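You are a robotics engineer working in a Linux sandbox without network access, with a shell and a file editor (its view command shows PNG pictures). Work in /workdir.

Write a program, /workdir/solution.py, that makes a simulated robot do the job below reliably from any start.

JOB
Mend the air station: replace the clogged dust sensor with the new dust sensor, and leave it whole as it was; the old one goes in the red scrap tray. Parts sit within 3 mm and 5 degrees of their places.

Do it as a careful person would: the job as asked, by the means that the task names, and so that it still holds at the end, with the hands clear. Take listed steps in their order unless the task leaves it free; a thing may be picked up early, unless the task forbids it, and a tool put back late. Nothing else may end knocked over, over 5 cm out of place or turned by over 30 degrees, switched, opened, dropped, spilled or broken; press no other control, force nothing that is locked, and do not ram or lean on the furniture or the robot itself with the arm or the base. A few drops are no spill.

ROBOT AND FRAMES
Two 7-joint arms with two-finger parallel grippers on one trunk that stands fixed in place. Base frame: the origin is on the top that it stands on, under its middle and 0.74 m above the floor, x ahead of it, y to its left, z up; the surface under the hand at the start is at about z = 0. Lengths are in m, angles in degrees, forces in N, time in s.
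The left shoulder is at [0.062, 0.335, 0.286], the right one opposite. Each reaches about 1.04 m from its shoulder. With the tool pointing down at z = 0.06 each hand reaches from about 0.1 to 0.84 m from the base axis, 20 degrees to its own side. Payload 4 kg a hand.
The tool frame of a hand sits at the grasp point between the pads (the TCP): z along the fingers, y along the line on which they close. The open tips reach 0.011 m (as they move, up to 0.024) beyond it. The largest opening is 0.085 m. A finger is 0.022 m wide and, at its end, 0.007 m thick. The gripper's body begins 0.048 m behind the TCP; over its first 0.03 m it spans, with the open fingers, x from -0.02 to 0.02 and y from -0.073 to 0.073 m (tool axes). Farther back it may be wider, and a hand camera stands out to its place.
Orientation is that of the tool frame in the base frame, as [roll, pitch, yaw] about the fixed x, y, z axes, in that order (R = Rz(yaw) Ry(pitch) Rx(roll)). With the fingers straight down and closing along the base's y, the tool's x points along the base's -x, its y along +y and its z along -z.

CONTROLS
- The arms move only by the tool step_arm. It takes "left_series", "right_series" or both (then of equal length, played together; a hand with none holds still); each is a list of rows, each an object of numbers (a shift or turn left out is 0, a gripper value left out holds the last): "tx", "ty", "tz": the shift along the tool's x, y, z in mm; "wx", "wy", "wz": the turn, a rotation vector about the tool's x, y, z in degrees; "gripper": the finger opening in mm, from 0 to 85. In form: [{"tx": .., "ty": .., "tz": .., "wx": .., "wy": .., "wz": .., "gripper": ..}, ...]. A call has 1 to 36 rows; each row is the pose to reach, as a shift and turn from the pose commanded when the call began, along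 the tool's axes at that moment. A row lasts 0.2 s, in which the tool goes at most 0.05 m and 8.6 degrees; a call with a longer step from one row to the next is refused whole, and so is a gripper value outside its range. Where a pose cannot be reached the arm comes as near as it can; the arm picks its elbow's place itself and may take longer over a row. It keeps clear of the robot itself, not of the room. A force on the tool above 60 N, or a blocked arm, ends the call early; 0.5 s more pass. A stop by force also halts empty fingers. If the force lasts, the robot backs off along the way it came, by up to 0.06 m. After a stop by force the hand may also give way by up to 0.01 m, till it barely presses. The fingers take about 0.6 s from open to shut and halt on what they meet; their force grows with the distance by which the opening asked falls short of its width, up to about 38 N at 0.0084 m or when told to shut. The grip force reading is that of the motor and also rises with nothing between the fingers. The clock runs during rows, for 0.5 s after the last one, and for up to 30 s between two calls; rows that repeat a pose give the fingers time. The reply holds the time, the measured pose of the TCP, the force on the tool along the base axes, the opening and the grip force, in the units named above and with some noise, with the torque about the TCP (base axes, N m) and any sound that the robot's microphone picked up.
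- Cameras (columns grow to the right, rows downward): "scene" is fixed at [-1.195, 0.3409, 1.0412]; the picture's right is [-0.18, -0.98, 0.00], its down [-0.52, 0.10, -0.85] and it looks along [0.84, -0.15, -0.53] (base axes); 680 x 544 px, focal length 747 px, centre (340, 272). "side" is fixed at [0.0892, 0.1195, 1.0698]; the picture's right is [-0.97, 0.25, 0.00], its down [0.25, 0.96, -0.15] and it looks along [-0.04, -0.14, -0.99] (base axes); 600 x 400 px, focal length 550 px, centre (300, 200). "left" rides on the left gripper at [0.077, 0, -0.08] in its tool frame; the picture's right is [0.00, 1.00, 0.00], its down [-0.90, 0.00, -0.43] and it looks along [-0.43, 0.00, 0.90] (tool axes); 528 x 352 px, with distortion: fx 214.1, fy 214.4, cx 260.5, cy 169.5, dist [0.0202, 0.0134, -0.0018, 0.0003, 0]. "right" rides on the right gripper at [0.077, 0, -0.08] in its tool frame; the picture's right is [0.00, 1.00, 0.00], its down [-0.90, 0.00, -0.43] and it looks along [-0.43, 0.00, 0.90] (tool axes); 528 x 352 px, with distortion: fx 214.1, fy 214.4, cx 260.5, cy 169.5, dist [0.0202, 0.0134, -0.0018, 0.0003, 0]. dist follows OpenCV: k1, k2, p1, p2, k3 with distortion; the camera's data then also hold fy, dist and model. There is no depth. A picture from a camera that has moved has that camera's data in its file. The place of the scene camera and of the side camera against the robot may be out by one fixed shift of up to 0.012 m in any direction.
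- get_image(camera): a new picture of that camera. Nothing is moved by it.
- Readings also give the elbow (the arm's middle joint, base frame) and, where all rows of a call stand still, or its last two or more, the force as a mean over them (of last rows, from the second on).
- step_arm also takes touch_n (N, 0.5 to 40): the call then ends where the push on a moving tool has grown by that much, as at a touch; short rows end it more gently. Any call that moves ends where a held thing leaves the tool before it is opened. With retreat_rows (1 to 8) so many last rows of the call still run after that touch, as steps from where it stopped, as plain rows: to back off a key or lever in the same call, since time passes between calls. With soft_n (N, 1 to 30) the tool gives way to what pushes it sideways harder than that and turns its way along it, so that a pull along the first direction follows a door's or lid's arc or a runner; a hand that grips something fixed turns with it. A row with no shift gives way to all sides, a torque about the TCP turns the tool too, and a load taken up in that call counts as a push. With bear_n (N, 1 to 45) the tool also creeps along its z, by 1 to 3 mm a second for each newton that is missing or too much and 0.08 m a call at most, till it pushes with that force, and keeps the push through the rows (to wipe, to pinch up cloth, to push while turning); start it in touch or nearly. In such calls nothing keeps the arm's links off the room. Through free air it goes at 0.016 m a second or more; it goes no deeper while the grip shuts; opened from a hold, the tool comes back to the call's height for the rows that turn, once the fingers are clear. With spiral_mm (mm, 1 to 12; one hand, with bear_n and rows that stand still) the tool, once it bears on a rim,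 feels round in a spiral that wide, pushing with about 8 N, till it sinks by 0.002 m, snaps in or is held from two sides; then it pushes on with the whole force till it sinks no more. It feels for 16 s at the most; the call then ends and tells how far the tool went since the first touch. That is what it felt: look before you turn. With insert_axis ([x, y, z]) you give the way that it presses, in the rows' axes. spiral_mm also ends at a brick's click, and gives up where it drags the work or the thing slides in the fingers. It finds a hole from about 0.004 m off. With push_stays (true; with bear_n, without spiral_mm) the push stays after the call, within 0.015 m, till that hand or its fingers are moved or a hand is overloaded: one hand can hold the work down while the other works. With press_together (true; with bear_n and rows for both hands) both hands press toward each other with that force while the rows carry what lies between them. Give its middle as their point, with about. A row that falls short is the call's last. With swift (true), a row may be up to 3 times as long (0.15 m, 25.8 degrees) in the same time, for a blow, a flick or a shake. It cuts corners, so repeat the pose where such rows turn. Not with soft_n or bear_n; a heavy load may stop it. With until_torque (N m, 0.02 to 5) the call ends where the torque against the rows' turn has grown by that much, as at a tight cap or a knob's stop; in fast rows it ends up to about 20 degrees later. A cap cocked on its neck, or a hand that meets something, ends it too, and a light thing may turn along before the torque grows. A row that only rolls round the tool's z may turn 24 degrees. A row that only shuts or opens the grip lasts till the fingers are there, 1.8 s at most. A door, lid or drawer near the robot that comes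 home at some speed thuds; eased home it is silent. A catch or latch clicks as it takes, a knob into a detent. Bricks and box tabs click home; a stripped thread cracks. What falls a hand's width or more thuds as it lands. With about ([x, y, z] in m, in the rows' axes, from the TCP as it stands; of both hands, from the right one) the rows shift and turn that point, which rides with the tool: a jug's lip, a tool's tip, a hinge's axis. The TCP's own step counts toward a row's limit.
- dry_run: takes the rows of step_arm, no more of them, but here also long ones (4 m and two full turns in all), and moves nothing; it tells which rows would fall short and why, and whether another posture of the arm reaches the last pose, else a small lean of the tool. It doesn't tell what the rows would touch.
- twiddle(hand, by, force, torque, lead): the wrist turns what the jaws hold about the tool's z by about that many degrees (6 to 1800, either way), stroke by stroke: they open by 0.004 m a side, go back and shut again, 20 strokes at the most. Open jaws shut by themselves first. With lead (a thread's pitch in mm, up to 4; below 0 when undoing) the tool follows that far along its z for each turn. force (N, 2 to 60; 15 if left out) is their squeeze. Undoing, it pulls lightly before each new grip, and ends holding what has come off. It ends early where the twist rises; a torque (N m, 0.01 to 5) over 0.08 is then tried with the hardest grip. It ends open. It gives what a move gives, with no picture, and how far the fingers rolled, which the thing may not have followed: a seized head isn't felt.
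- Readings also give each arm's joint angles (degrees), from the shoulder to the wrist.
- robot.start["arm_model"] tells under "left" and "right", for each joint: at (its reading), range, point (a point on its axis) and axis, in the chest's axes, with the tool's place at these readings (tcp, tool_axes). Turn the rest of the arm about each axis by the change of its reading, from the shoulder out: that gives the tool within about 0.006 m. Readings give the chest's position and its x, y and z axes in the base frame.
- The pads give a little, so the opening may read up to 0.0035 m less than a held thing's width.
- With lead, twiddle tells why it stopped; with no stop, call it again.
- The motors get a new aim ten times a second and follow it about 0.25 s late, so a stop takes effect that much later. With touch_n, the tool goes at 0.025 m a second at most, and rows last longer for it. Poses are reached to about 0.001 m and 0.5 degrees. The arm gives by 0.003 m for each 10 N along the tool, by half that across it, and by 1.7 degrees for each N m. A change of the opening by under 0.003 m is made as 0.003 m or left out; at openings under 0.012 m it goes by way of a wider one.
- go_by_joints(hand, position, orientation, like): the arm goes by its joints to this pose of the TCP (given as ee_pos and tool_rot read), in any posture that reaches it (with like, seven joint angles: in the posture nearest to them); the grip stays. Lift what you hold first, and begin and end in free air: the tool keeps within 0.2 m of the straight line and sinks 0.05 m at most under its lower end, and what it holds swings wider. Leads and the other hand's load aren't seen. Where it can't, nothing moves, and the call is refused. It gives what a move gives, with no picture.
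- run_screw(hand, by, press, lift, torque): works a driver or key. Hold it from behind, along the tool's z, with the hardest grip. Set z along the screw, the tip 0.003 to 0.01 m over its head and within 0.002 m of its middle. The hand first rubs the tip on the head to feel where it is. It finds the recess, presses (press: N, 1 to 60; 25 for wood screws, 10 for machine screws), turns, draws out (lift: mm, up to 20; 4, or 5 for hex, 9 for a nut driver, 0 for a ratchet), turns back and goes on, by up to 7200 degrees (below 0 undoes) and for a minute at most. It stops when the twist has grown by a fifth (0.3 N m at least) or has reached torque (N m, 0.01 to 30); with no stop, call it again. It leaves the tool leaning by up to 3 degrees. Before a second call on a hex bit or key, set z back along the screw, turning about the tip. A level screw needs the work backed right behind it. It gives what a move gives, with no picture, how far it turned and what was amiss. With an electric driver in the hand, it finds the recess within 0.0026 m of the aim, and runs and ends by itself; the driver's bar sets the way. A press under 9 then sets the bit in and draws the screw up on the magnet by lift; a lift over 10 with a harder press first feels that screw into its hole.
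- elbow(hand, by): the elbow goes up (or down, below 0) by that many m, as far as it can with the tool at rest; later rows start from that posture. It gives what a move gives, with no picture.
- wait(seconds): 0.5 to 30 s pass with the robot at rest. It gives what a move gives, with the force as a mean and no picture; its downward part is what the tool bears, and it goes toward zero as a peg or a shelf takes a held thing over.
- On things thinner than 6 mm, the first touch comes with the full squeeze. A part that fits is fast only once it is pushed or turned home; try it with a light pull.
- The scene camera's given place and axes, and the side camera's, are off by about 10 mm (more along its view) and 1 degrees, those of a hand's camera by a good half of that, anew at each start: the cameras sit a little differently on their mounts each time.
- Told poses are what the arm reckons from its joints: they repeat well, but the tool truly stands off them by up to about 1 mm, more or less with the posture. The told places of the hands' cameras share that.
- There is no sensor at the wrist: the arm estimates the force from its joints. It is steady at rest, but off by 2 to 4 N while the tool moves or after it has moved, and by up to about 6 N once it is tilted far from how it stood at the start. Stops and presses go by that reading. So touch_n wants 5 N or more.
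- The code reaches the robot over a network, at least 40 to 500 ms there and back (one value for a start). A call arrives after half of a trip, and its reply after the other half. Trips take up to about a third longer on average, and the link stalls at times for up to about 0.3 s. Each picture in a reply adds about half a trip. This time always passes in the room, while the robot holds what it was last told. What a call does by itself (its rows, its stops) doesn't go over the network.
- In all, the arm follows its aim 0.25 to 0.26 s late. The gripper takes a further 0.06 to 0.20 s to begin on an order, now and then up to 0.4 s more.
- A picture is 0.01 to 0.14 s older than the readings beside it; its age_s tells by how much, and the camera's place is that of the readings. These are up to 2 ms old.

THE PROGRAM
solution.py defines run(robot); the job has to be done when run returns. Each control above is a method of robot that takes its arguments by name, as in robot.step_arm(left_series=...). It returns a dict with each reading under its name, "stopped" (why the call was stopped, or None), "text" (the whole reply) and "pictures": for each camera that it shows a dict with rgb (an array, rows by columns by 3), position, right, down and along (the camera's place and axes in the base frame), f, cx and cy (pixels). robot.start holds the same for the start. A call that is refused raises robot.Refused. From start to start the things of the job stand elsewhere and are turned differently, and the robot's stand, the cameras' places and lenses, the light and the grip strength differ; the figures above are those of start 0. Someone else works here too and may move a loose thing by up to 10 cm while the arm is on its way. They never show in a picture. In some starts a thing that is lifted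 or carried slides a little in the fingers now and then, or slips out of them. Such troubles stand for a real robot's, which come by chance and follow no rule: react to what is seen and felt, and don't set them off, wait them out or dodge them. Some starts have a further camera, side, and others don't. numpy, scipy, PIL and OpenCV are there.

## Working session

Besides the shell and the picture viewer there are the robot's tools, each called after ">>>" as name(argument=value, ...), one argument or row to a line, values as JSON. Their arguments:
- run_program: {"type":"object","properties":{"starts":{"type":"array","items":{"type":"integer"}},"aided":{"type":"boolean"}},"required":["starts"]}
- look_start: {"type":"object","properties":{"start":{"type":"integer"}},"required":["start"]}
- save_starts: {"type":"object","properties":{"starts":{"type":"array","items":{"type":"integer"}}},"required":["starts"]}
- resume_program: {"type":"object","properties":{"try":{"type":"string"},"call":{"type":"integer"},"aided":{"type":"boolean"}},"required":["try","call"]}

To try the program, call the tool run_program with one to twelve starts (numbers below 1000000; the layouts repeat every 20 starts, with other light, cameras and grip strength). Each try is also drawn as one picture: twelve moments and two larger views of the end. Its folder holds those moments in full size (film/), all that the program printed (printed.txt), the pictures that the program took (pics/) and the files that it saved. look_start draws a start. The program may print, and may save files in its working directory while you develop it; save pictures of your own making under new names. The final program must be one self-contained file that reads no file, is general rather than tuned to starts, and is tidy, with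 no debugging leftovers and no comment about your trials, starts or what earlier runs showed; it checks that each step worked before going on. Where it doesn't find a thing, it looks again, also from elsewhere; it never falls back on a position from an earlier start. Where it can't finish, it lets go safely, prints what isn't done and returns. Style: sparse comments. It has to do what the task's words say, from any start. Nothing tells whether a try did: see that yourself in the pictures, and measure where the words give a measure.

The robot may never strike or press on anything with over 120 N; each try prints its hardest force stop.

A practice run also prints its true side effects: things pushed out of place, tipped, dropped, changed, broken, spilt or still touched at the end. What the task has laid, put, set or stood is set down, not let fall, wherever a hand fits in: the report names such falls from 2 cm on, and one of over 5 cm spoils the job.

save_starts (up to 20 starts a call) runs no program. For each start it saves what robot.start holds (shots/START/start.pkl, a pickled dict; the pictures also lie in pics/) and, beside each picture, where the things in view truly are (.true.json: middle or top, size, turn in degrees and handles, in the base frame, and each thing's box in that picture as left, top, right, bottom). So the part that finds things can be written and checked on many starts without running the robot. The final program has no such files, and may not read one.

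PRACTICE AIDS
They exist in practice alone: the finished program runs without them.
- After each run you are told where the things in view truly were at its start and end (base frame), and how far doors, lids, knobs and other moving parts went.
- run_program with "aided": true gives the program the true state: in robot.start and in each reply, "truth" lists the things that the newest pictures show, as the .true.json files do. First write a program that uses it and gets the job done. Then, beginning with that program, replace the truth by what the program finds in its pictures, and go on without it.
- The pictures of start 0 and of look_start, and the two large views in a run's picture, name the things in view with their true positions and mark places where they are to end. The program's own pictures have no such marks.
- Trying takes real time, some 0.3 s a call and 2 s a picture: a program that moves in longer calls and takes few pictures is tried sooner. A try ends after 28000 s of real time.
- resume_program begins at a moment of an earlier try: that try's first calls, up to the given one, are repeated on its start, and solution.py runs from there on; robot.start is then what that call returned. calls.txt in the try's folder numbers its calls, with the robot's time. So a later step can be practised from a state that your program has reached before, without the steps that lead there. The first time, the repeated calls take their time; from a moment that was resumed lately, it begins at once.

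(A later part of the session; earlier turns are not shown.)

```bash
cd /workdir && cat src/c_z_eyes.py && cat dev/replay.py && cat dev/why.py
```

```text
# ---------------------------------------------------------------- keeping track

# Boxes round a finger: size in x, y, z, how far behind the tip, how far out from the pad.
FINGER_BOXES = ((.024, .009, .038, .018, .001), (.034, .022, .026, .040, .003), (.042, .060, .060, .075, .004))


def is_seated(seat, pose):
    miss = offset(seat, pose)
    return np.linalg.norm(miss[:2]) < .003 and miss[2] < .0028 and np.linalg.norm(miss[3:]) < math.radians(4.5)


class Eyes:
    """A Kalman filter over the things' poses and over how the two hand cameras sit on their mounts."""
    PART = {key: slice(6 * i, 6 * i + 6) for i, key in enumerate(HANDS + tuple(SIZE))}

    def __init__(self, arms, room):
        self.arms, self.room = arms, room
        self.mount = {hand: np.eye(4) for hand in HANDS}
        self.doubt = np.zeros((6 * len(self.PART),) * 2)
        for hand in HANDS:
            self.doubt[self.PART[hand], self.PART[hand]] = spread(4.5, 4.5, 4.5, .5, .5, .5)
        self.on = {"old": "base", "bar": "base", "hood": "base"}
        self.missing, self.unseen = set(SIZE), set(SIZE)
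        self.changes, self.alarms = 0, []
        self.load_seen = False
        self.hand = self.picture = None
        room.pose.update({name: frame(z=.006 + SEAT[name] if name in self.on else SIZE[name][2] / 2) for name in SIZE})
        for name in self.on:
            self.loosen([name], spread(.4, .4, 0, 0, 0, .4))

    # -- who carries whom

    def carrier(self, name):
        return self.on.get(name, name)

    def group(self, name):
        return [other for other in self.room.pose if self.carrier(other) == self.carrier(name)]

    def face(self, name):
        """The thing whose edges tell where this one is."""
        return "hood" if self.carrier(name) == self.carrier("hood") else self.carrier(name)

    def held(self, name):
        return self.arms.load is not None and self.arms.load.name == name

    def loosen(self, names, doubt, about=None):
        """Let these things have moved as one, by doubt in the axes of the first or of about."""
        about = self.room.pose[names[0]] if about is None else about
        spread_out = np.zeros((len(self.doubt), 6))
        for name in names:
            spread_out[self.PART[name]] = carried(np.linalg.inv(self.room.pose[name]) @ about)
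        self.doubt += spread_out @ doubt @ spread_out.T

    def jostle(self, name, shift, turn):
        self.loosen(self.group(name), spread(shift, shift, 0, 0, 0, turn), frame(*self.room.pose[name][:3, 3]))

    def forget(self, name):
        self.doubt[self.PART[name]] = self.doubt[:, self.PART[name]] = 0

    def lose(self, name):
        self.missing |= set(self.group(name))
        self.changes += 1

    def miss(self, name):
        """A thing doesn't show where it should. If it has turned up there before, another has moved to hide it."""
        pose = self.room.pose[name]
        repeats = sum(other == name and apart(pose, was) < .005 for other, was in self.alarms)
        self.alarms.append((name, pose))
        loose = [other for other in SEAT if other not in self.on and other != name and not self.held(other)]
        for suspect in ([name], loose, [])[min(repeats, 2)]:
            self.lose(suspect)

    def detach(self, name):
        """The thing is in the fingers now, centred between them."""
        self.jostle(name, 1, 1)
        self.on.pop(name, None)
        self.forget(name)
        tool = self.room.pose[name] @ np.linalg.inv(self.arms.load.pose)
        self.loosen([name], spread(2, .25, 2, .4, 1.5, .3), tool)

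    def attach(self, name, carrier, pose):
        """The thing has been let go at pose, on carrier or on the table."""
        self.room.pose[name] = pose
        self.forget(name)
        if carrier:
            self.on[name] = carrier
            copy = np.eye(len(self.doubt))
            copy[self.PART[name], self.PART[carrier]] = carried(np.linalg.inv(pose) @ self.room.pose[carrier])
            self.doubt = copy @ self.doubt @ copy.T
            self.jostle(carrier, 1, 1)
        play = .5 if carrier == "base" else 2.5
        self.loosen([name], spread(play, play, 0, 0, 0, play), frame(*pose[:3, 3]))

    def unsure(self, hand):
        """How badly the sideways place of the hand's camera is known."""
        return math.sqrt(np.linalg.eigvalsh(self.doubt[self.PART[hand], self.PART[hand]][:3, :3])[-1])

    # -- one picture

    def snap(self, hand):
        picture = Picture(self.arms.call("get_image", camera=hand)["pictures"][hand])
        way = offset(self.picture.told, picture.told) if hand == self.hand else np.ones(6)
        drift = .55 * math.sqrt(min(np.linalg.norm(way * [5, 5, 5, 1, 1, 1]), 1))
        self.hand, self.picture = hand, picture
        resting = [name for name in self.room.pose if not self.held(name)]
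        self.loosen(resting, spread(drift, drift, 0, 0, 0, drift / 6), frame(*picture.told[:3, 3]))

    def camera(self):
        return self.picture.told @ self.mount[self.hand]

    def blocks(self, name=None):
        """The boxes that may hide the thing, in the camera's frame."""
        boxes = []
        for other, pose in self.room.pose.items():
            inside = name == "hood" and self.carrier(name) == self.carrier(other) or (other, name) == ("tray", "old")
            if other != name and other not in self.missing and not inside:
                boxes += [(part, size + .002) for part, size in solids_of(other, pose)]
        if name == "base":
            boxes += solids_of(name, self.room.pose[name])[3:]
        tool, opening = self.arms.tool(self.hand), self.arms.opening(self.hand)
        for side, (x, y, z, back, gap) in itertools.product((-1, 1), FINGER_BOXES):
            boxes.append((tool @ frame(0, side * (opening / 2 + gap + y / 2), tip_depth(opening) - back), np.array([x, y, z])))
        centres, radii = self.arms.spheres(OTHER[self.hand])
        boxes += [(frame(*centre), np.full(3, 1.8 * radius)) for centre, radius in zip(centres, radii) if radius > .01]
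        boxes += [(frame(z=.045), np.array([.1, .1, .09])), (frame(-.025, 0, .1025), np.array([.19, .058, .027])),
                  (frame(-.04, 0, .26), np.array([.12, .05, .3]))]
        back = np.linalg.inv(self.camera())
        return [(back @ pose, size) for pose, size in boxes]

    def expect(self, name):
        """A thing's pose in the camera's frame, its dependence on the state, and its covariance."""
        pose = np.linalg.inv(self.camera()) @ self.room.pose[name]
        link = np.zeros((6, len(self.doubt)))
        link[:, self.PART[name]], link[:, self.PART[self.hand]] = np.eye(6), -carried(np.linalg.inv(pose))
        return pose, link, link @ self.doubt @ link.T

    def surprise(self, name, fit):
        """What the fit says against what was expected, the covariance of that, and its squared size."""
        pose, _, doubt = self.expect(name)
        sight = np.r_[pose[:3, 3] @ pose[:3, :3], 0, 0, 0]
        lateral = .12 + .8 * np.linalg.norm(sight)
        doubt = doubt + fit.doubt + spread(lateral, lateral, lateral + .2, .6, .6, .2) + np.outer(sight, sight) * .004 ** 2
        news = offset(pose, fit.pose) + fit.rest
        return news, doubt, news @ np.linalg.solve(doubt, news)

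    def absorb(self, name, fit):
        news, doubt, size = self.surprise(name, fit)
        gain = self.doubt @ self.expect(name)[1].T @ np.linalg.inv(doubt * max(size / 16, 1))
        step = gain @ news
        self.doubt = self.doubt - gain @ (doubt * max(size / 16, 1)) @ gain.T
        for hand in HANDS:
            self.mount[hand] = self.mount[hand] @ motion(step[self.PART[hand]])
        for other, pose in self.room.pose.items():
            self.room.pose[other] = pose @ motion(step[self.PART[other]])
            if self.held(other):
                self.arms.load.pose = self.arms.load.pose @ motion(step[self.PART[other]])

    def follow(self, name, slack):
        """Fit a thing near where it is expected."""
        pose, _, doubt = self.expect(name)
        blocks = self.blocks(name)
        start = search(self.picture, name, pose, doubt + slack, blocks, 2500)[1]
        return Fit(self.picture, name, start, doubt + slack, blocks)

    def patches(self, name):
        """The middles of the patches of a thing's colour, as rays, with their areas at unit distance."""
        mask = np.max([self.picture.tinted(TINT[part]) for part in (self.group(name) if name == "base" else [name])], 0)
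        mask = cv2.morphologyEx(mask, cv2.MORPH_OPEN, np.ones((2, 2)))
        mask = cv2.morphologyEx(mask, cv2.MORPH_CLOSE, np.ones((9, 9)))
        mask = cv2.morphologyEx(mask, cv2.MORPH_OPEN, np.ones((4, 4)))
        for contour in cv2.findContours(mask, cv2.RETR_EXTERNAL, cv2.CHAIN_APPROX_SIMPLE)[0]:
            patch = cv2.moments(cv2.convexHull(contour))
            if patch["m00"] > 120:
                ray = self.picture.ray((patch["m10"] / patch["m00"], patch["m01"] / patch["m00"]))
                length = np.linalg.norm(ray)
                yield self.camera()[:3, :3] @ ray / length, patch["m00"] / self.picture.focal.prod() / length ** 3

    def candidates(self, name, lies, slack, near=lambda point: True):
        """Fits of the thing to each patch of its colour; a lie is an attitude, raised to the height of the middle."""
        picture, camera, blocks = self.picture, self.camera(), self.blocks(name)
        mount_doubt, fits = self.doubt[self.PART[self.hand], self.PART[self.hand]], []
        faces = np.prod(SIZE[name]) / SIZE[name] / (2.2 if name == "base" else 1)
        for ray, area in self.patches(name):
            tries = []
            for lie in lies if ray[2] < -.35 else ():
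                distance = (lie[2, 3] - camera[2, 3]) / ray[2]
                middle = camera[:3, 3] + distance * ray
                if distance > .75 or not .3 < area * distance ** 2 / (np.abs(lie[2, :3]) @ faces) < 2.8 or not near(middle):
                    continue
                for yaw in range(0, 180 if np.abs(lie[2, :3]).max() > .999 else 360, 15):
                    lying = frame(*middle[:2], yaw=yaw) @ lie
                    pose = np.linalg.inv(camera) @ lying
                    turn, view = carried(np.linalg.inv(lying) @ frame(*middle)), carried(np.linalg.inv(pose))
                    doubt = turn @ slack @ turn.T + view @ mount_doubt @ view.T
                    tries.append((*search(picture, name, pose, doubt, blocks, 900), doubt))
            for _, pose, doubt in sorted(tries, key=lambda entry: -entry[0])[:2 + len(lies) // 2]:
                fits.append(Fit(picture, name, search(picture, name, pose, doubt, blocks)[1], doubt, blocks))
        return fits

    def relocate(self, name, fit):
        """Shift a thing, and what it carries, over the table to where the fit has it."""
        was, now = self.room.pose[name], self.camera() @ fit.pose
        if name in self.unseen:
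            self.room.visited.append(tuple(now[:2, 3]))
        eye = self.camera()[:3, 3]
        middle = eye + (now[:3, 3] - eye) * (eye[2] - was[2, 3]) / (eye[2] - now[2, 3])
        turn = math.degrees(Rotation.from_matrix(now[:3, :3] @ was[:3, :3].T).as_rotvec()[2])
        if was[2, 2] > .9:
            turn = wrap(turn, 180)
            fit.pose = fit.pose if (now[:3, 0] @ (frame(yaw=turn) @ was)[:3, 0]) > 0 else fit.pose @ frame(yaw=180)
        shift = frame(*middle[:2], yaw=turn) @ frame(*-was[:2, 3])
        for other in self.group(name):
            self.room.pose[other] = shift @ self.room.pose[other]
        self.jostle(name, 20, 20)
        self.missing -= set(self.group(name))
        self.unseen -= set(self.group(name))
        self.absorb(name, fit)
        self.changes += apart(was, self.room.pose[name]) > .008 or abs(turn) > 8

    def check(self, name, closely):
        """Confirm a thing where it should be, or find where it went; tell whether it was seen."""
        known, was = name not in self.missing, self.room.pose[name]
        loose = name in SEAT and name not in self.on and name not in self.unseen
        if loose and not known:
            return self.find(name)
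        if loose and closely and tilt_of(was @ levelled(was) if name == "hood" else was) > 5 and self.find(name):
            return True
        fit = None if name in self.unseen else self.follow(name, spread(2.5, 2.5, 1, 1, 1, 2.5))
        support = .45 if name == "hood" and tilt_of(was) > 45 else .6
        if known and fit.sound(support, .15, .25) and self.surprise(name, fit)[2] < (24 if closely else 100):
            if closely:
                self.absorb(name, fit)
            return True
        lie = frame(z=was[2, 3]) if was[2, 2] > .99 else frame(*-was[:2, 3]) @ was
        fits = self.candidates(name, [lie], spread(6, 6, .7, .7, .7, 6))
        fits = [found for found in fits if found.sound(.72, .45, .45)] + ([fit] if fit and fit.sound(.7, .25, .3) else [])
        if fits:
            self.relocate(name, max(fits, key=lambda found: found.support))
            return True
        if known and fit.share > .5 and fit.colour < .2:
            self.miss(name)
        return loose and closely and self.find(name)

    def find(self, name):
        """Look for a part that may have fallen: on the table any way up, or perched on other things."""
        def lies(turns, floors):
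            return [raised(turn, floor + half_height(name, turn)) for turn in turns for floor in floors]

        def perched(point):
            return any(box_distance(point, self.room.pose[other], SIZE[other] + [0, 0, .2]) < SIZE[name][0] / 2
                       for other in SIZE if other != name and other not in self.missing)

        level = [tipped(0, 0), tipped(0, 90), tipped(0, 180)] + [tipped(1, 90)] * (name != "bar")
        aslant = level + [tipped(axis, angle + flip) for axis in (0, 1) for angle in (20, 42, 66) for flip in (0, 180)]
        fits = self.candidates(name, lies(level, [0]), spread(6, 6, .7, .7, .7, 6))
        fits = [fit for fit in fits if fit.sound(.7, .45, .45)]
        if not any(fit.support > .8 and not perched((self.camera() @ fit.pose)[:3, 3]) for fit in fits):
            fits += [fit for fit in self.candidates(name, lies(aslant, (.004, .02, .04)), spread(6, 6, 6, 8, 8, 6), perched)
                     if perched((self.camera() @ fit.pose)[:3, 3])]
        log("find", name, sorted([(round(f.support, 2), round(f.evidence), round(f.share, 2), round(f.colour, 2)) for f in fits])[::-1][:4])
        fits = [fit for fit in fits if fit.sound(.66, .45, .45)]
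        if not fits:
            return False
        most = max(fit.support for fit in fits)
        best = max((fit for fit in fits if fit.support > most - .08), key=lambda fit: fit.evidence)
        twins = [Fit(self.picture, name, best.pose @ frame(yaw=yaw) @ tipped(0, roll), spread(2, 2, 2, 2, 2, 2), self.blocks(name))
                 for yaw in (0, 180) for roll in (0, 180)]
        last = np.linalg.inv(self.camera()) @ self.room.pose[name]
        self.settle(name, max([best] + twins, key=lambda twin: twin.evidence - np.linalg.norm(offset(last, twin.pose)[3:])))
        return True

    def settle(self, name, fit):
        """Note a part that has been found: in its seat, in the tray, flat on the table or anyhow."""
        pose = self.camera() @ fit.pose
        upright = pose @ levelled(pose)
        level = frame(*pose[:2, 3], yaw=yaw_of(upright)) @ levelled(pose).T
        floor = pose[2, 3] - half_height(name, level)
        level = raised(level, half_height(name, level))
        seats = [self.room.pose["base"] @ frame(z=SEAT[name], yaw=yaw) @ tipped(0, roll)
                 for yaw in (0, 180) for roll in ((0, 180) if name == "bar" else (0,))]
        seats = [seat for seat in seats if is_seated(seat, pose)]
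        moved = offset(self.room.pose[name], pose)
        self.changes += bool(seats) or np.linalg.norm(moved[:3]) > .008 or np.linalg.norm(moved[3:]) > .2
        self.missing.discard(name)
        if seats:
            self.attach(name, "base", seats[0])
        elif name == "old" and tilt_of(upright) < 8 and floor < .009 and self.in_tray(pose):
            self.attach(name, "tray", raised(level, TRAY_FLOOR))
            self.changes += 1
        else:
            flat = half_height(name, pose) - half_height(name, level) < .002 and floor < .004 and not self.in_tray(pose)
            self.attach(name, None, level if flat else pose)
            self.loosen([name], spread(4, 4, 4, 6, 6, 6) * (not flat))
            self.absorb(name, fit)
        log("settle", name, self.on.get(name), np.round(pose[:3, 3], 4), round(tilt_of(pose)), round(tilt_of(upright)), round(floor, 4))

    def in_tray(self, pose):
        return (np.abs(offset(self.room.pose["tray"], pose)[:2]) < SIZE["tray"][:2] / 2 - .014).all()

    def check_load(self):
        """Measure how the held thing sits in the fingers."""
        load = self.arms.load
        tool = self.room.pose[load.name] @ np.linalg.inv(load.pose)
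        self.loosen([load.name], spread(3, .05, 3, .05, 2, .05), tool)
        turn = carried(np.linalg.inv(load.pose))
        fit = self.follow(load.name, turn @ spread(5, .5, 4, .5, 4, .5) @ turn.T)
        self.load_seen = fit.support > .5
        if self.load_seen:
            self.absorb(load.name, fit)

    def look_at_load(self):
        self.snap(self.arms.load.hand)
        self.check_load()

    def look(self, hand, wanted=()):
        """Take a picture and check every thing against it, the wanted ones closely; tell which were seen."""
        self.snap(hand)
        seen = set()
        if self.arms.holds(hand):
            self.check_load()
        faces = [self.face(name) for name in wanted]
        for name in dict.fromkeys(faces + [self.face(name) for name in SIZE]):
            if not self.held(name) and name == self.face(name) and self.check(name, name in faces):
                seen |= set(self.group(name))
        self.chart_table()
        return seen

    def confirm(self, hand, name):
        """See that a part lies where it was let go; if it doesn't, it has to be found anew."""
        if name not in self.look(hand, [name]):
            self.lose(name)
        elif self.face(name) != name:
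            fit = self.follow(name, spread(2, 2, 2, 3, 3, 3))
            pose = self.camera() @ fit.pose
            log("confirm", name, round(fit.support, 2), round(fit.share, 2), round(fit.colour, 2), np.round(offset(self.room.pose[name], pose) * [1e3, 1e3, 1e3, 57, 57, 57], 1))
            placed = self.in_tray(pose) and pose[2, 3] < .03 if self.on[name] == "tray" else is_seated(self.room.pose[name], pose)
            if not (placed and fit.sound(.75 if name == "new" else .4, .1, .4)):
                del self.on[name]
                self.lose(name)

    def chart_table(self):
        """Note where the last picture shows bare table and where it shows something else."""
        picture = self.picture
        light, warm, green, _ = picture.tints
        shade = .12 * np.clip(1 - light, 0, 1) ** 2
        steep = np.abs(cv2.GaussianBlur(picture.slopes[LIGHT].real, (0, 0), 1)
                       + 1j * cv2.GaussianBlur(picture.slopes[LIGHT].imag, (0, 0), 1)) / (light + .1)
        plain = (light > .42) & (warm < .05) & (warm > -.055 - shade) & (np.abs(green) < .03) & (steep < .035)
        points = place(np.linalg.inv(self.camera()), self.room.cell_points().reshape(-1, 3))
        seen = picture.shows(points, [(pose, size + .008) for pose, size in self.blocks()])
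        seen &= np.linalg.norm(points, axis=1) < 2.2 * self.camera()[2, 3]
        bare = picture.read(plain.astype(np.uint8), picture.project(points)) > .7
        self.room.note_table((seen & bare).reshape(Room.CELLS), (seen & ~bare).reshape(Room.CELLS))
"""replay recorded looks under camera changes: python3 dev/replay.py aug[,aug] [stride] [mode]"""
import pickle,glob,re,sys,os,numpy as np,cv2,types,collections
os.environ['OMP_NUM_THREADS']='1'; cv2.setNumThreads(1)
src=os.environ.get('SRC','/workdir/src')
S=types.ModuleType('S'); S.log=lambda *a:None
exec(''.join(open(f'{src}/{f}.py').read() for f in 'a_geometry b_plan c_vision c_z_eyes d_arms e_job'.split()),S.__dict__)
sys.path.insert(0,'/workdir/dev'); from camstats import table_colour
TN={'air station base':'base','air station hood':'hood','clamp bar':'bar','clogged dust sensor':'old','new dust sensor':'new','scrap tray':'tray'}
def aug(rgb,kind,seed):
    if kind=='none': return rgb
    x=rgb.astype(np.float32); c,b,_=table_colour(x); rng=np.random.default_rng(seed)
    for k in kind.split('+'):
        if k=='blue': x=x/c*[.74,1.02,1.24]
        if k=='red': x=x/c*[1.2,.98,.82]
        if k=='green': x=x/c*[.92,1.12,.96]
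        if k=='grey': x=x/c
        if k=='bright': x=x*205/b
        if k=='glare': x=x*225/b
        if k=='dark': x=x*70/b+rng.normal(0,1.5,x.shape)
        if k=='blur': x=cv2.GaussianBlur(x.astype(np.float32),(0,0),1.1)+rng.normal(0,1.2,x.shape)
        if k=='noise': x=x+1.6*cv2.GaussianBlur(rng.normal(0,5,x.shape),(0,0),.6)
        if k=='pale': m=(x/c).mean(2,keepdims=True); x=(m+.7*(x/c-m))*c
        if k=='vivid': m=(x/c).mean(2,keepdims=True); x=(m+1.35*(x/c-m))*c
        if k=='flat': x=b*(x/b)**.75
        if k=='hard': x=b*(x/b)**1.3
    return np.clip(x,0,255).astype(np.uint8)
class R:
    class Refused(Exception): pass
    def __init__(s,d,rgb): s.start=d['readings']; s.d=d; s.rgb=rgb
    def get_image(s,camera): return {'pictures':{camera:dict(s.d['pic'],rgb=s.rgb)}}
def restore(d,rgb):
    J=S.Job(R(d,rgb)); J.room.pose.update({k:v.copy() for k,v in d['pose'].items()}); E=J.eyes
    E.on=dict(d['on']); E.doubt=d['doubt'].copy(); E.mount=dict(d['mount']); E.missing=set(d['missing']); E.unseen=set(d['missing']) if 'survey' in d['tag'] else set()
    if d['load']:
        h,n,w,p=d['load']; J.arms.load=S.Load(S.Grasp(h,n,np.linalg.inv(p),w),None)
    return J
def cases(runs):
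    for r in runs:
        for l in open(r+'/log.txt'):
            m=re.match(r'  p(\d+) c\d+ \w (\S+) \|(.*)',l)
            if m:
                w=re.findall(r'\|(\w+) \[',m.group(3)); yield f'{r}/p{int(m.group(1)):02d}.pkl',m.group(2),w,'CHANGE' in l
RUNS=[r for r in sorted(glob.glob('runs/027_*')+glob.glob('runs/03[23]_*')) if '810' not in r]
def err(J,d,n):
    t=[t for t in d['truth'] if TN.get(t['name'])==n]
    if not t: return None
    e=J.room.pose[n][:3,3]-t[0]['centre']+[0,0,.018*(n=='base')]; return 1000*np.hypot(*e[:2]),abs(S.wrap(S.yaw_of(J.room.pose[n])-t[0]['yaw'],180))
def one(a):
    kind,mode,(f,tag,w,ch)=a; d=pickle.load(open(f,'rb')); J=restore(d,aug(d['pic']['rgb'],kind,1)); E=J.eyes; out=[]
    load=d['load'] and d['load'][1]
    if mode=='track':
        if ch or d['missing'] or 'survey' in tag: return []
        if tag.startswith('look_at_load'): E.look_at_load(); return [('load '+load,E.load_seen,err(J,d,load),f)]
        n=w[0] if w and w[0]!=load else None
        if tag.startswith('confirm'): E.confirm(d['hand'],n); out=[('confirm '+n,n not in E.missing,err(J,d,n),f)]
        else:
            seen=E.look(d['hand'],[n] if n else [])
            if n: out.append(('see '+E.face(n)+('/'+load if load else ''),n in seen,err(J,d,n),f))
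        if load: out.append(('load '+load,E.load_seen,err(J,d,load),f))
        out.append(('quiet',not E.missing and not E.changes,None,f))
        return out
    if ch or d['missing'] or load: return []
    E.snap(d['hand'])
    for n in S.SIZE:
        if E.face(n)!=n: continue
        ed=S.Edges(E.picture,n,E.expect(n)[0],E.blocks(n))
        if ed.share<.75 or np.linalg.norm(E.expect(n)[0][:3,3])>.42: continue
        K=restore(d,J.arms.robot.rgb); F=K.eyes; F.hand,F.picture=E.hand,E.picture
        sh=S.frame(*F.room.pose[n][:2,3]+[.05,.04],yaw=25)@S.frame(*-F.room.pose[n][:2,3])
        for o in F.group(n): F.room.pose[o]=sh@F.room.pose[o]
        F.lose(n); F.unseen=set(F.missing)
        ok=F.check(n,True); e=err(K,d,n)
        out.append(('find '+n+('+' if n=='base' and d['on'].get('bar') else ''),ok and (e is None or e[0]<12),e if ok else None,f))
    return out
if __name__=='__main__':
    from multiprocessing import Pool
    stride=int(sys.argv[2]); mode=sys.argv[3]; C=list(cases(RUNS))[::stride]
    with Pool(2) as P:
      for kind in sys.argv[1].split(','):
        res=sum(P.map(one,[(kind,mode,c) for c in C],4),[]); G=collections.defaultdict(list)
        for k,ok,e,f in res: G[k].append((ok,e,f))
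        es=np.array([e for k,ok,e,f in res if ok and e])
        print(kind,'fail %d/%d'%(sum(not r[1] for r in res),len(res)),'err',np.round(np.percentile(es,[50,95,100],axis=0).T,1).tolist(),' '.join('%s %d/%d;'%(k,sum(not o for o,_,_ in v),len(v)) for k,v in sorted(G.items()) if not all(o for o,_,_ in v)),flush=True)
        if os.environ.get('V'): print('   ',[(k,f[5:8]+f[14:17]+f[-8:-4]) for k,ok,e,f in res if not ok][:int(os.environ['V'])])
import sys; sys.path.insert(0,'/workdir/dev')
from replay import *
ims=[]
for a in sys.argv[1:]:
    kind,c,n=a.split(':'); f=f'runs/{c[:3]}_start{c[3:6]}/{c[7:]}.pkl'; d=pickle.load(open(f,'rb')); rgb=aug(d['pic']['rgb'],kind,1); J=restore(d,rgb); E=J.eyes; E.snap(d['hand'])
    fit=E.follow(n,S.spread(2,2,2,3,3,3)); print(a,d['tag'],'s%.2f v%.2f c%.2f'%(fit.support,fit.share,fit.colour),np.round(S.offset(J.room.pose[n],E.camera()@fit.pose)*[1e3,1e3,1e3,57,57,57],1))
    ed=S.Edges(E.picture,n,fit.pose,E.blocks(n)); miss,sure=ed.misses(E.picture,1.2)
    bal=np.clip(S.balanced(rgb.astype(np.float32))*150,0,255).astype(np.uint8); m=E.picture.tinted(S.TINT[n])
    cx,cy=np.clip(ed.pixels.mean(0).astype(int),[80,80],[448,272]); k=2.5
    t=[cv2.resize(x[cy-80:cy+80,cx-80:cx+80],None,fx=k,fy=k,interpolation=cv2.INTER_CUBIC) for x in (bal[...,::-1],np.dstack([m*200]*3))]
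    for p,a_,b_ in zip(ed.pixels,miss,sure): cv2.circle(t[0],tuple(((p-[cx-80,cy-80]+.5)*k).astype(int).tolist()),1,(0,255,0) if b_>0 and abs(a_)<1.1 else (0,0,255),-1)
    ims.append(np.vstack(t))
cv2.imwrite('/tmp/m.png',np.hstack(ims))
```

```bash
cd /workdir && cat src/e_job.py
```

```text
# ---------------------------------------------------------------- the job

class Job:
    STEPS, TROUBLES = 120, 24
    NUDGES = ((0, 0), (0, 0), (1, 0), (-1, 0), (0, 1), (0, -1), (1, 1), (-1, -1), (1, -1), (-1, 1), (2, 0), (-2, 0))
    VANTAGES = ((.25, 0), (.12, -.15), (.12, .15), (.38, -.15), (.38, .15), (.25, -.28), (.25, .28), (.48, 0))

    def __init__(self, robot):
        self.room = Room([robot.start[hand + key] for hand in HANDS for key in ("_ee_pos", "_elbow")])
        self.arms = Arms(robot, self.room)
        self.eyes = Eyes(self.arms, self.room)
        self.calibrated = set()
        self.grasp = None
        self.failed_grasps, self.failed_holds, self.relays, self.dragged = [], [], [], []

    # -- looking

    def watch_from(self, hand, tools, target):
        """Take the hand to the handiest pose, turned like one of tools, that shows target."""
        views, effort = (np.concatenate(part) for part in zip(*(view_poses(tool, target) for tool in tools)))
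        cost = effort + self.room.cost(hand, views, self.arms.shape(hand), self.arms.solids())
        cost += 60 * self.arms.holds(hand) * (views[:, 2, 3] - views[:, 2, 3].min())
        if cost.min() > BARRED:
            return False
        self.arms.go(hand, views[cost.argmin()])
        return True

    def overlook(self, hand, target, height, turns=(-30, 0, 30), leans=(0, -12, -24)):
        toward = target[:2] - SHOULDER[hand][:2]
        heading = math.degrees(math.atan2(toward[1], toward[0]))
        tools = [frame(z=height) @ pointing_down(heading + turn, lean) for turn in turns for lean in leans]
        try:
            return self.watch_from(hand, tools, target)
        except NoWay:
            return False

    def see(self, hand, name=None, may_hide=False):
        """Look, closely at the named thing; tell whether everything is where it was thought to be."""
        changes = self.eyes.changes
        seen = self.eyes.look(hand, [name] if name else [])
        if name and name not in seen and not may_hide:
            self.eyes.lose(name)
            raise Trouble(f"the {LABEL[name]} is not to be seen where it was")
        return self.eyes.changes == changes

    def survey(self):
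        for hand in HANDS:
            self.eyes.look(hand, SIZE)
        for hand in HANDS:
            if self.overlook(hand, np.array([.25, 0, 0]), .24, leans=(-12,)):
                self.eyes.look(hand, SIZE)

    def search(self, name):
        """Look for a thing round where it was last, then all over the table."""
        views = []
        if name not in self.eyes.unseen:
            last = self.room.pose[name][:3, 3]
            hands = sorted(HANDS, key=lambda hand: np.linalg.norm(self.arms.tool(hand)[:3, 3] - last))
            views = [(hand, last, height, turns) for hand in hands
                     for height, turns in ((.06, range(-90, 91, 30)), (.15, (-70, -40)), (.15, (70, 40)))]
        views += [(hand, np.array([x, y, 0]), .19, (-40, 0, 40)) for x, y in self.VANTAGES for hand in HANDS]
        for hand, target, height, turns in views:
            if self.overlook(hand, target, height, turns):
                self.arms.fingers(hand, .085)
                if name in self.eyes.look(hand, [name]):
                    return
        raise Stuck(f"the {LABEL[name]} is nowhere to be found")

    def calibrate(self, hand):
        """Learn how the hand's camera sits from views of the station from several sides."""
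        for turns, height in (((-95, -75, -55), .08), ((-10, 10), .17), ((95, 75, 55), .08), ((-35, -25), .06), ((35, 25), .06)):
            if hand in self.calibrated or self.eyes.unsure(hand) < .00105:
                break
            if self.overlook(hand, self.room.pose["base"][:3, 3], height, turns, (0, -12, 12)):
                self.see(hand, "base")
        self.calibrated.add(hand)

    # -- choosing

    def goals(self, name, destination):
        """The poses in which a thing may end on the base or in the tray."""
        anchor, pose = self.room.pose[destination], self.room.pose[name]
        if destination == "tray":
            lie = levelled(pose).T
            floor = TRAY_FLOOR - SIZE["tray"][2] / 2
            return [anchor @ frame(z=floor + half_height(name, lie), yaw=yaw) @ lie for yaw in range(0, 360, 30)]
        seats = [anchor @ frame(z=SEAT[name], yaw=yaw) for yaw in (0, 180)]
        return seats if name == "new" else seats[:1]

    def plan_goal(self, grasp, destination):
        if destination is None:
            return best_spot(self.room, grasp)
        return best_goal(self.room, grasp, self.goals(grasp.name, destination))

    def mistrust(self, grasp):
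        return 5 * sum((other.hand, other.name) == (grasp.hand, grasp.name)
                       and np.linalg.norm(offset(other.tool, grasp.tool)[3:]) < .2 for other in self.failed_grasps)

    def plan_transfer(self, name, destination):
        """The cheapest grasp that serves both for taking and for putting, as (cost, grasp)."""
        best, pose = (BARRED, None), self.room.pose[name]
        options = grasps(self.room, name, name not in self.eyes.on and (destination != "base" or tilt_of(pose) > 3))
        for grasp in options:
            grasp.cost += 1.5 * (grasp.hand not in self.calibrated) + self.mistrust(grasp)

        def at_least(grasp):
            return grasp.cost + (0 if destination else (ways_down(grasp, pose) or [(BARRED,)])[0][0])

        for grasp in sorted(options, key=at_least)[:60 if destination else 14]:
            if at_least(grasp) + .3 < best[0]:
                best = min(best, (grasp.cost + self.plan_goal(grasp, destination)[0], grasp), key=lambda option: option[0])
        return best

    # -- taking

    def reach(self, grasp):
        """Look at the thing and come down round it; tell whether all was still as the grasp was planned for."""
        arms, room, hand, name = self.arms, self.room, grasp.hand, grasp.name
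        changes, self.grasp = self.eyes.changes, grasp
        self.calibrate(hand)
        if self.eyes.changes != changes:
            return False
        arms.fingers(hand, grasp.approach)
        if self.watch_from(hand, [room.pose[name] @ grasp.tool], room.pose[name][:3, 3]) and not self.see(hand, name):
            return False
        arms.go(hand, backed(room.pose[name] @ grasp.tool, .045), 0)
        if not self.see(hand, name):
            return False
        target = room.pose[name] @ grasp.tool
        arms.straight(hand, backed(target, .034))
        if arms.feel(hand, target, .003) and arms.tool(hand)[2, 3] > target[2, 3] + .003:
            raise Trouble(f"the fingers met something above the {LABEL[name]}")
        return True

    def close_on(self, grasp):
        self.arms.fingers(grasp.hand, 0)
        if abs(self.arms.opening(grasp.hand) - grasp.width + .001) > .004:
            raise Trouble(f"the fingers did not close on the {LABEL[grasp.name]}")

    def take_up(self, grasp, destination):
        self.arms.load = Load(grasp, destination)
        self.eyes.detach(grasp.name)

    def lift(self):
        """Raise the load just clear of what it lay on."""
        arms, hand = self.arms, self.arms.load.hand
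        clear = OVER_STATION if self.over_station(arms.load.name, .004) else OVER_TABLE
        if arms.load_bottom() < clear - .012:
            arms.rise(hand, .008, .002)
        if arms.load_bottom() < clear - .002:
            arms.rise(hand, clear - arms.load_bottom(), .008)

    def over_station(self, name, margin):
        points = place(self.room.pose[name], load_spheres(name, np.eye(4))[:, :3])
        return box_distance(points, self.room.pose["base"], SIZE["base"] + [0, 0, 1]).min() < margin

    def transfer(self, name, destination):
        """Take a thing to the base, to the tray or (None) to a free spot on the table."""
        if quarter_turns(name, self.room.pose[name]) or destination == "base" and tilt_of(self.room.pose[name]) > 8:
            destination = None
        cost, grasp = self.plan_transfer(name, destination)
        if cost > 8 and destination and (grasp is None or self.relays.count(name) < 2):
            relay_cost, relay = self.plan_transfer(name, None)
            if relay_cost + 3 < cost:
                grasp, destination = relay, None
                self.relays.append(name)
        log("transfer", name, destination, round(cost, 1), grasp and (grasp.hand, grasp.width, round(180 - tilt_of(grasp.tool))))
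        if grasp is None:
            self.drag(name)
        elif self.reach(grasp):
            self.close_on(grasp)
            self.take_up(grasp, destination)

    def drag(self, name):
        """Draw a part that leaves no room for the fingers into the open, with their tips on its top."""
        arms = self.arms
        shift, ways = drags(self.room, name)
        log("drag", name, shift, ways and (ways[0].hand, ways[0].cost))
        self.dragged.append(name)
        if self.dragged.count(name) > 10:
            raise Stuck(f"found no way to take the {LABEL[name]}")
        if not ways or name in self.eyes.on:
            self.eyes.lose(name)
            raise Trouble(f"there is no room for the fingers at the {LABEL[name]}")
        way = min(ways, key=lambda way: way.cost + self.mistrust(way))
        if self.reach(way):
            arms.feel(way.hand, raised(arms.tool(way.hand), -.008), .001)
            arms.shift_up(way.hand, -.001)
            arms.follow(way.hand, line(arms.tool(way.hand), frame(*shift) @ arms.tool(way.hand), .002))
            self.room.pose[name] = frame(*shift) @ self.room.pose[name]
            self.eyes.jostle(name, 4, 4)
            arms.rise(way.hand, .06)
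            arms.fingers(way.hand, .085)
            self.grasp = None
            self.eyes.confirm(way.hand, name)

    # -- putting

    def put(self):
        """Bring the load to where it is meant to go; after two failures, to a free spot on the table."""
        load = self.arms.load
        hand, name = load.hand, load.name
        destination = load.destinations.pop() if load.destinations else None
        self.lift()
        if self.over_station(name, .004):
            self.eyes.look_at_load()
            self.lift()
        for _ in range(5):
            cost, goal = self.plan_goal(load.grasp(), destination)
            if cost > BARRED:
                raise Trouble(f"found no way to put the {LABEL[name]} down")
            local = goal if destination is None else np.linalg.inv(self.room.pose[destination]) @ goal
            if self.hover(local, destination):
                break
        else:
            raise Trouble(f"found no steady place for the {LABEL[name]}")
        if destination == "base":
            self.seat(local)
        else:
            self.set_down(hand)
        self.let_go(destination, self.aim_at(local, destination))

    def aim_at(self, local, destination):
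        return local if destination is None else self.room.pose[destination] @ local

    def tool_for(self, local, destination):
        return self.aim_at(local, destination) @ np.linalg.inv(self.arms.load.pose)

    def hover(self, local, destination):
        """Carry the load over its goal; tell whether the goal is still good."""
        arms, load, goal = self.arms, self.arms.load, self.aim_at(local, destination)
        rise = (OVER_STATION if destination == "base" else OVER_TABLE) - goal[2, 3] + half_height(load.name, goal)
        if self.watch_from(load.hand, [raised(self.tool_for(local, destination), rise - .05)], goal[:3, 3]):
            if not self.see(load.hand, destination):
                return False
        arms.go(load.hand, raised(self.tool_for(local, destination), rise))
        return self.see(load.hand, destination if destination == "base" else None, load.name == "hood")

    def set_down(self, hand):
        """Lower the load straight down until it bears."""
        arms, name = self.arms, self.arms.load.name
        if not arms.feel(hand, raised(arms.tool(hand), .016 - arms.load_bottom()), .003):
            arms.feel(hand, raised(arms.tool(hand), -.03), .001)
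        log("set down", name, round(arms.load_bottom(), 4))
        if arms.load_bottom() > .014:
            raise Trouble(f"the {LABEL[name]} met something on its way down")

    def seat(self, local):
        """Lower the load into its place on the base, trying a little to each side if it lands on a rim."""
        arms, hand, name = self.arms, self.arms.load.hand, self.arms.load.name
        rim, play = {"hood": (.003, .0032), "bar": (.011, .002), "new": (.006, .0019)}[name]
        if not self.eyes.load_seen:
            raise Trouble(f"cannot see how the {LABEL[name]} sits in the fingers")
        for dx, dy in self.NUDGES:
            target = self.tool_for(local @ frame(.0008 * dx, .0008 * dy), "base")
            arms.straight(hand, raised(target, max(arms.tool(hand)[2, 3] - target[2, 3], rim + .005)), .002)
            if arms.tool(hand)[2, 3] < target[2, 3] + rim + .011 or not arms.feel(hand, raised(target, rim + .008), .003):
                arms.feel(hand, raised(target, -.01), .001)
            self.eyes.look_at_load()
            miss = offset(self.aim_at(local, "base"), self.room.pose[name])
            log("seat", name, dx, dy, np.round(1000 * miss[:3], 1), np.round(np.degrees(miss[3:]), 1), round(1000 * (arms.tool(hand)[2, 3] - target[2, 3]), 1), arms.lift_force(hand), self.eyes.load_seen)
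            if miss[2] < play and np.linalg.norm(miss[:2]) < .003 and (name != "hood" or self.push_home(hand)):
                return
            arms.rise(hand, max(rim - miss[2], 0) + .008, .002)
            self.lift()
            if not self.see(hand, "base"):
                break
        raise Trouble(f"the {LABEL[name]} would not go into its place")

    def push_home(self, hand):
        """Press the hood down until its catches are heard to take."""
        arms = self.arms
        for _ in range(8):
            if not arms.latched and arms.lift_force(hand) < 42:
                arms.shift_up(hand, -.003)
        log("push", arms.lift_force(hand), arms.latched)
        arms.shift_up(hand, max(arms.lift_force(hand), 0) / 3500, .002)
        return arms.latched

    def let_go(self, destination, goal):
        """Open the fingers, draw back and see that the thing lies as it should."""
        arms, load = self.arms, self.arms.load
        arms.load = None
        arms.fingers(load.hand, load.grasp().release)
        if destination != "base":
            goal = frame(*(self.room.pose[load.name] - goal)[:2, 3]) @ goal
        self.eyes.attach(load.name, destination, goal)
        arms.straight(load.hand, backed(arms.tool(load.hand), .045), .01)
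        self.eyes.confirm(load.hand, load.name)
        self.grasp = None

    # -- the hood

    def open_station(self):
        """Hold the base down with one hand and pull the hood off with the other."""
        arms, room = self.arms, self.room
        plans = sorted(plan_opening(room), key=lambda plan: plan[0] + sum(
            8 * (hand == plan[1].hand and np.linalg.norm(spot - plan[2][2]) < .02) for hand, spot in self.failed_holds))
        if not plans:
            raise Stuck("found no way to get both hands to the station")
        grasp = plans[0][1]
        puller, holder = grasp.hand, OTHER[grasp.hand]
        grasp.approach = grasp.width + .012
        if not self.reach(grasp):
            return
        self.close_on(grasp)
        for cost, _, (press, opening, point, _) in (plan for plan in plans if plan[1] is grasp):
            log("open", round(cost, 1), grasp.hand, opening, point)
            self.failed_holds.append((puller, point))
            target = room.pose["base"] @ press
            ready, *_, over, _ = hold_approach(target)
            way = route(room, holder, arms.tool(holder), ready, hand_spheres(opening), room.solids(), arms.spheres(puller), .10)
            if way and cost < plans[0][0] + 10:
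                break
        else:
            raise NoWay("no free way for the holding hand")
        arms.fingers(holder, opening)
        arms.travel(holder, way)
        try:
            arms.feel(holder, over, .004)
            arms.check_arrival(holder, over)
            self.hold_down(holder, target)
            self.pull(grasp)
        finally:
            if apart(arms.tool(holder), over) < .006:
                arms.straight(holder, over)
            arms.straight(holder, ready)
        self.failed_holds.pop()
        self.take_up(grasp, None)
        arms.make_room(puller, [arms.tool(puller), raised(arms.tool(puller), .1)], .16)

    def hold_down(self, holder, target):
        arms = self.arms
        idle = arms.lift_force(holder)
        touched = arms.feel(holder, raised(target, -.012), .0012)
        log("hold", touched, round(arms.tool(holder)[2, 3] - target[2, 3], 4), arms.lift_force(holder))
        if not touched or not -.006 < arms.tool(holder)[2, 3] - target[2, 3] < .003:
            raise Trouble("the holding hand missed the base's ledge")
        for _ in range(4):
            if arms.lift_force(holder) - idle < 7:
                arms.shift_up(holder, -.004, .002)

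    def pull(self, grasp):
        """Draw the hood up until its catches are heard to let go, or it has risen without stirring the base."""
        arms, hand = self.arms, grasp.hand
        start, press = arms.tool(hand), arms.lift_force(OTHER[hand])
        for _ in range(5):
            arms.shift_up(hand, .003)
            log("pull", round(arms.tool(hand)[2, 3] - start[2, 3], 4), arms.lift_force(hand), arms.lift_force(OTHER[hand]), arms.latched)
            if not arms.latched:
                return
        if arms.tool(hand)[2, 3] < start[2, 3] + .012 or abs(arms.lift_force(OTHER[hand]) - press) > 1.5:
            arms.feel(hand, start, .001)
            raise Trouble("the hood did not come off")
        arms.latched = False

    # -- the order of things

    def left_to_do(self):
        on = self.eyes.on
        goals = ((on.get("old") == "tray", "the clogged sensor is not in the scrap tray"),
                 (on.get("new") == "base", "the new sensor is not in its socket"),
                 (on.get("bar") == "base", "the clamp bar is not on its posts"),
                 (on.get("hood") == "base" and self.arms.latched, "the hood is not snapped on"))
        return [words for done, words in goals if not done]

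    def advance(self):
        """Do the next thing that the state of the work calls for; tell whether the job is done."""
        eyes, on = self.eyes, self.eyes.on
        missing = [name for name in SIZE if name in eyes.missing]
        in_the_way = [name for name in SEAT if name not in on and not missing and self.over_station(name, 0)]
        if self.arms.load:
            self.put()
        elif missing:
            self.search(missing[0])
        elif not self.left_to_do():
            return self.inspect()
        elif in_the_way:
            self.transfer(in_the_way[0], "tray" if in_the_way[0] == "old" else None)
        elif "old" not in on:
            self.transfer("old", "tray")
        elif on.get("hood") == "base":
            self.open_station()
        elif on.get("new") != "base" and on.get("bar") == "base":
            self.transfer("bar", None)
        elif on["old"] == "base":
            self.transfer("old", "tray")
        else:
            self.transfer(next(name for name in ("new", "bar", "hood") if on.get(name) != "base"), "base")
        return False

    def inspect(self):
        """Look the finished work over from above, which also leaves the hands clear of it."""
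        hand = self.eyes.hand
        for name in ("old", "hood"):
            target = self.room.pose[name][:3, 3]
            for hand in (hand, OTHER[hand]):
                if self.overlook(hand, target, .12, range(-90, 91, 30)):
                    self.eyes.confirm(hand, name)
                    break
        return not self.left_to_do() and not self.eyes.missing

    def recover(self, trouble):
        """Get the hands free and see how things stand."""
        arms, eyes = self.arms, self.eyes
        if self.grasp and not isinstance(trouble, Slipped):
            self.failed_grasps.append(self.grasp)
        grasp, self.grasp = self.grasp, None
        if arms.load and arms.opening(arms.load.hand) < arms.load.width - .005:
            name, arms.load = arms.load.name, None
            eyes.lose(name)
        if arms.load:
            self.lift()
        for hand in HANDS:
            if not arms.holds(hand) and lowest_tip(arms.tool(hand), arms.opening(hand)) < .065:
                if grasp and grasp.hand == hand and arms.opening(hand) > .003:
                    arms.fingers(hand, min(max(grasp.approach, arms.opening(hand) + .004), .085))
                arms.straight(hand, backed(arms.tool(hand), .075 - lowest_tip(arms.tool(hand), arms.opening(hand))), .006)
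        if grasp and not arms.load:
            arms.fingers(grasp.hand, .085)
            eyes.look(grasp.hand, [grasp.name])

    def give_up(self):
        """Set down whatever is held, gently, and lift the hands."""
        arms = self.arms
        with contextlib.suppress(Trouble):
            if arms.load:
                arms.feel(arms.load.hand, raised(arms.tool(arms.load.hand), -arms.load_bottom() - .01), .002)
        grasp, arms.load = arms.load.grasp() if arms.load else self.grasp, None
        with contextlib.suppress(Trouble):
            if grasp and .003 < arms.opening(grasp.hand) < grasp.release:
                arms.fingers(grasp.hand, grasp.release)
        for hand in HANDS:
            with contextlib.suppress(Trouble):
                if arms.tool(hand)[2, 3] < .12:
                    arms.straight(hand, backed(arms.tool(hand), .12 - arms.tool(hand)[2, 3]), .008)

    def run(self):
        step, troubles = self.survey, 0
        for _ in range(self.STEPS):
            try:
                if step():
                    print("The air station is mended.")
                    return
                step = self.advance
            except Trouble as trouble:
                print(f"Trouble: {trouble}.")
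                troubles += 1
                if isinstance(trouble, Stuck) or troubles > self.TROUBLES:
                    break
                step = functools.partial(self.recover, trouble)
        self.give_up()
        print("Not done: " + "; ".join(self.left_to_do() or ["the last look did not bear the work out"]) + ".")


def run(robot):
    Job(robot).run()
```

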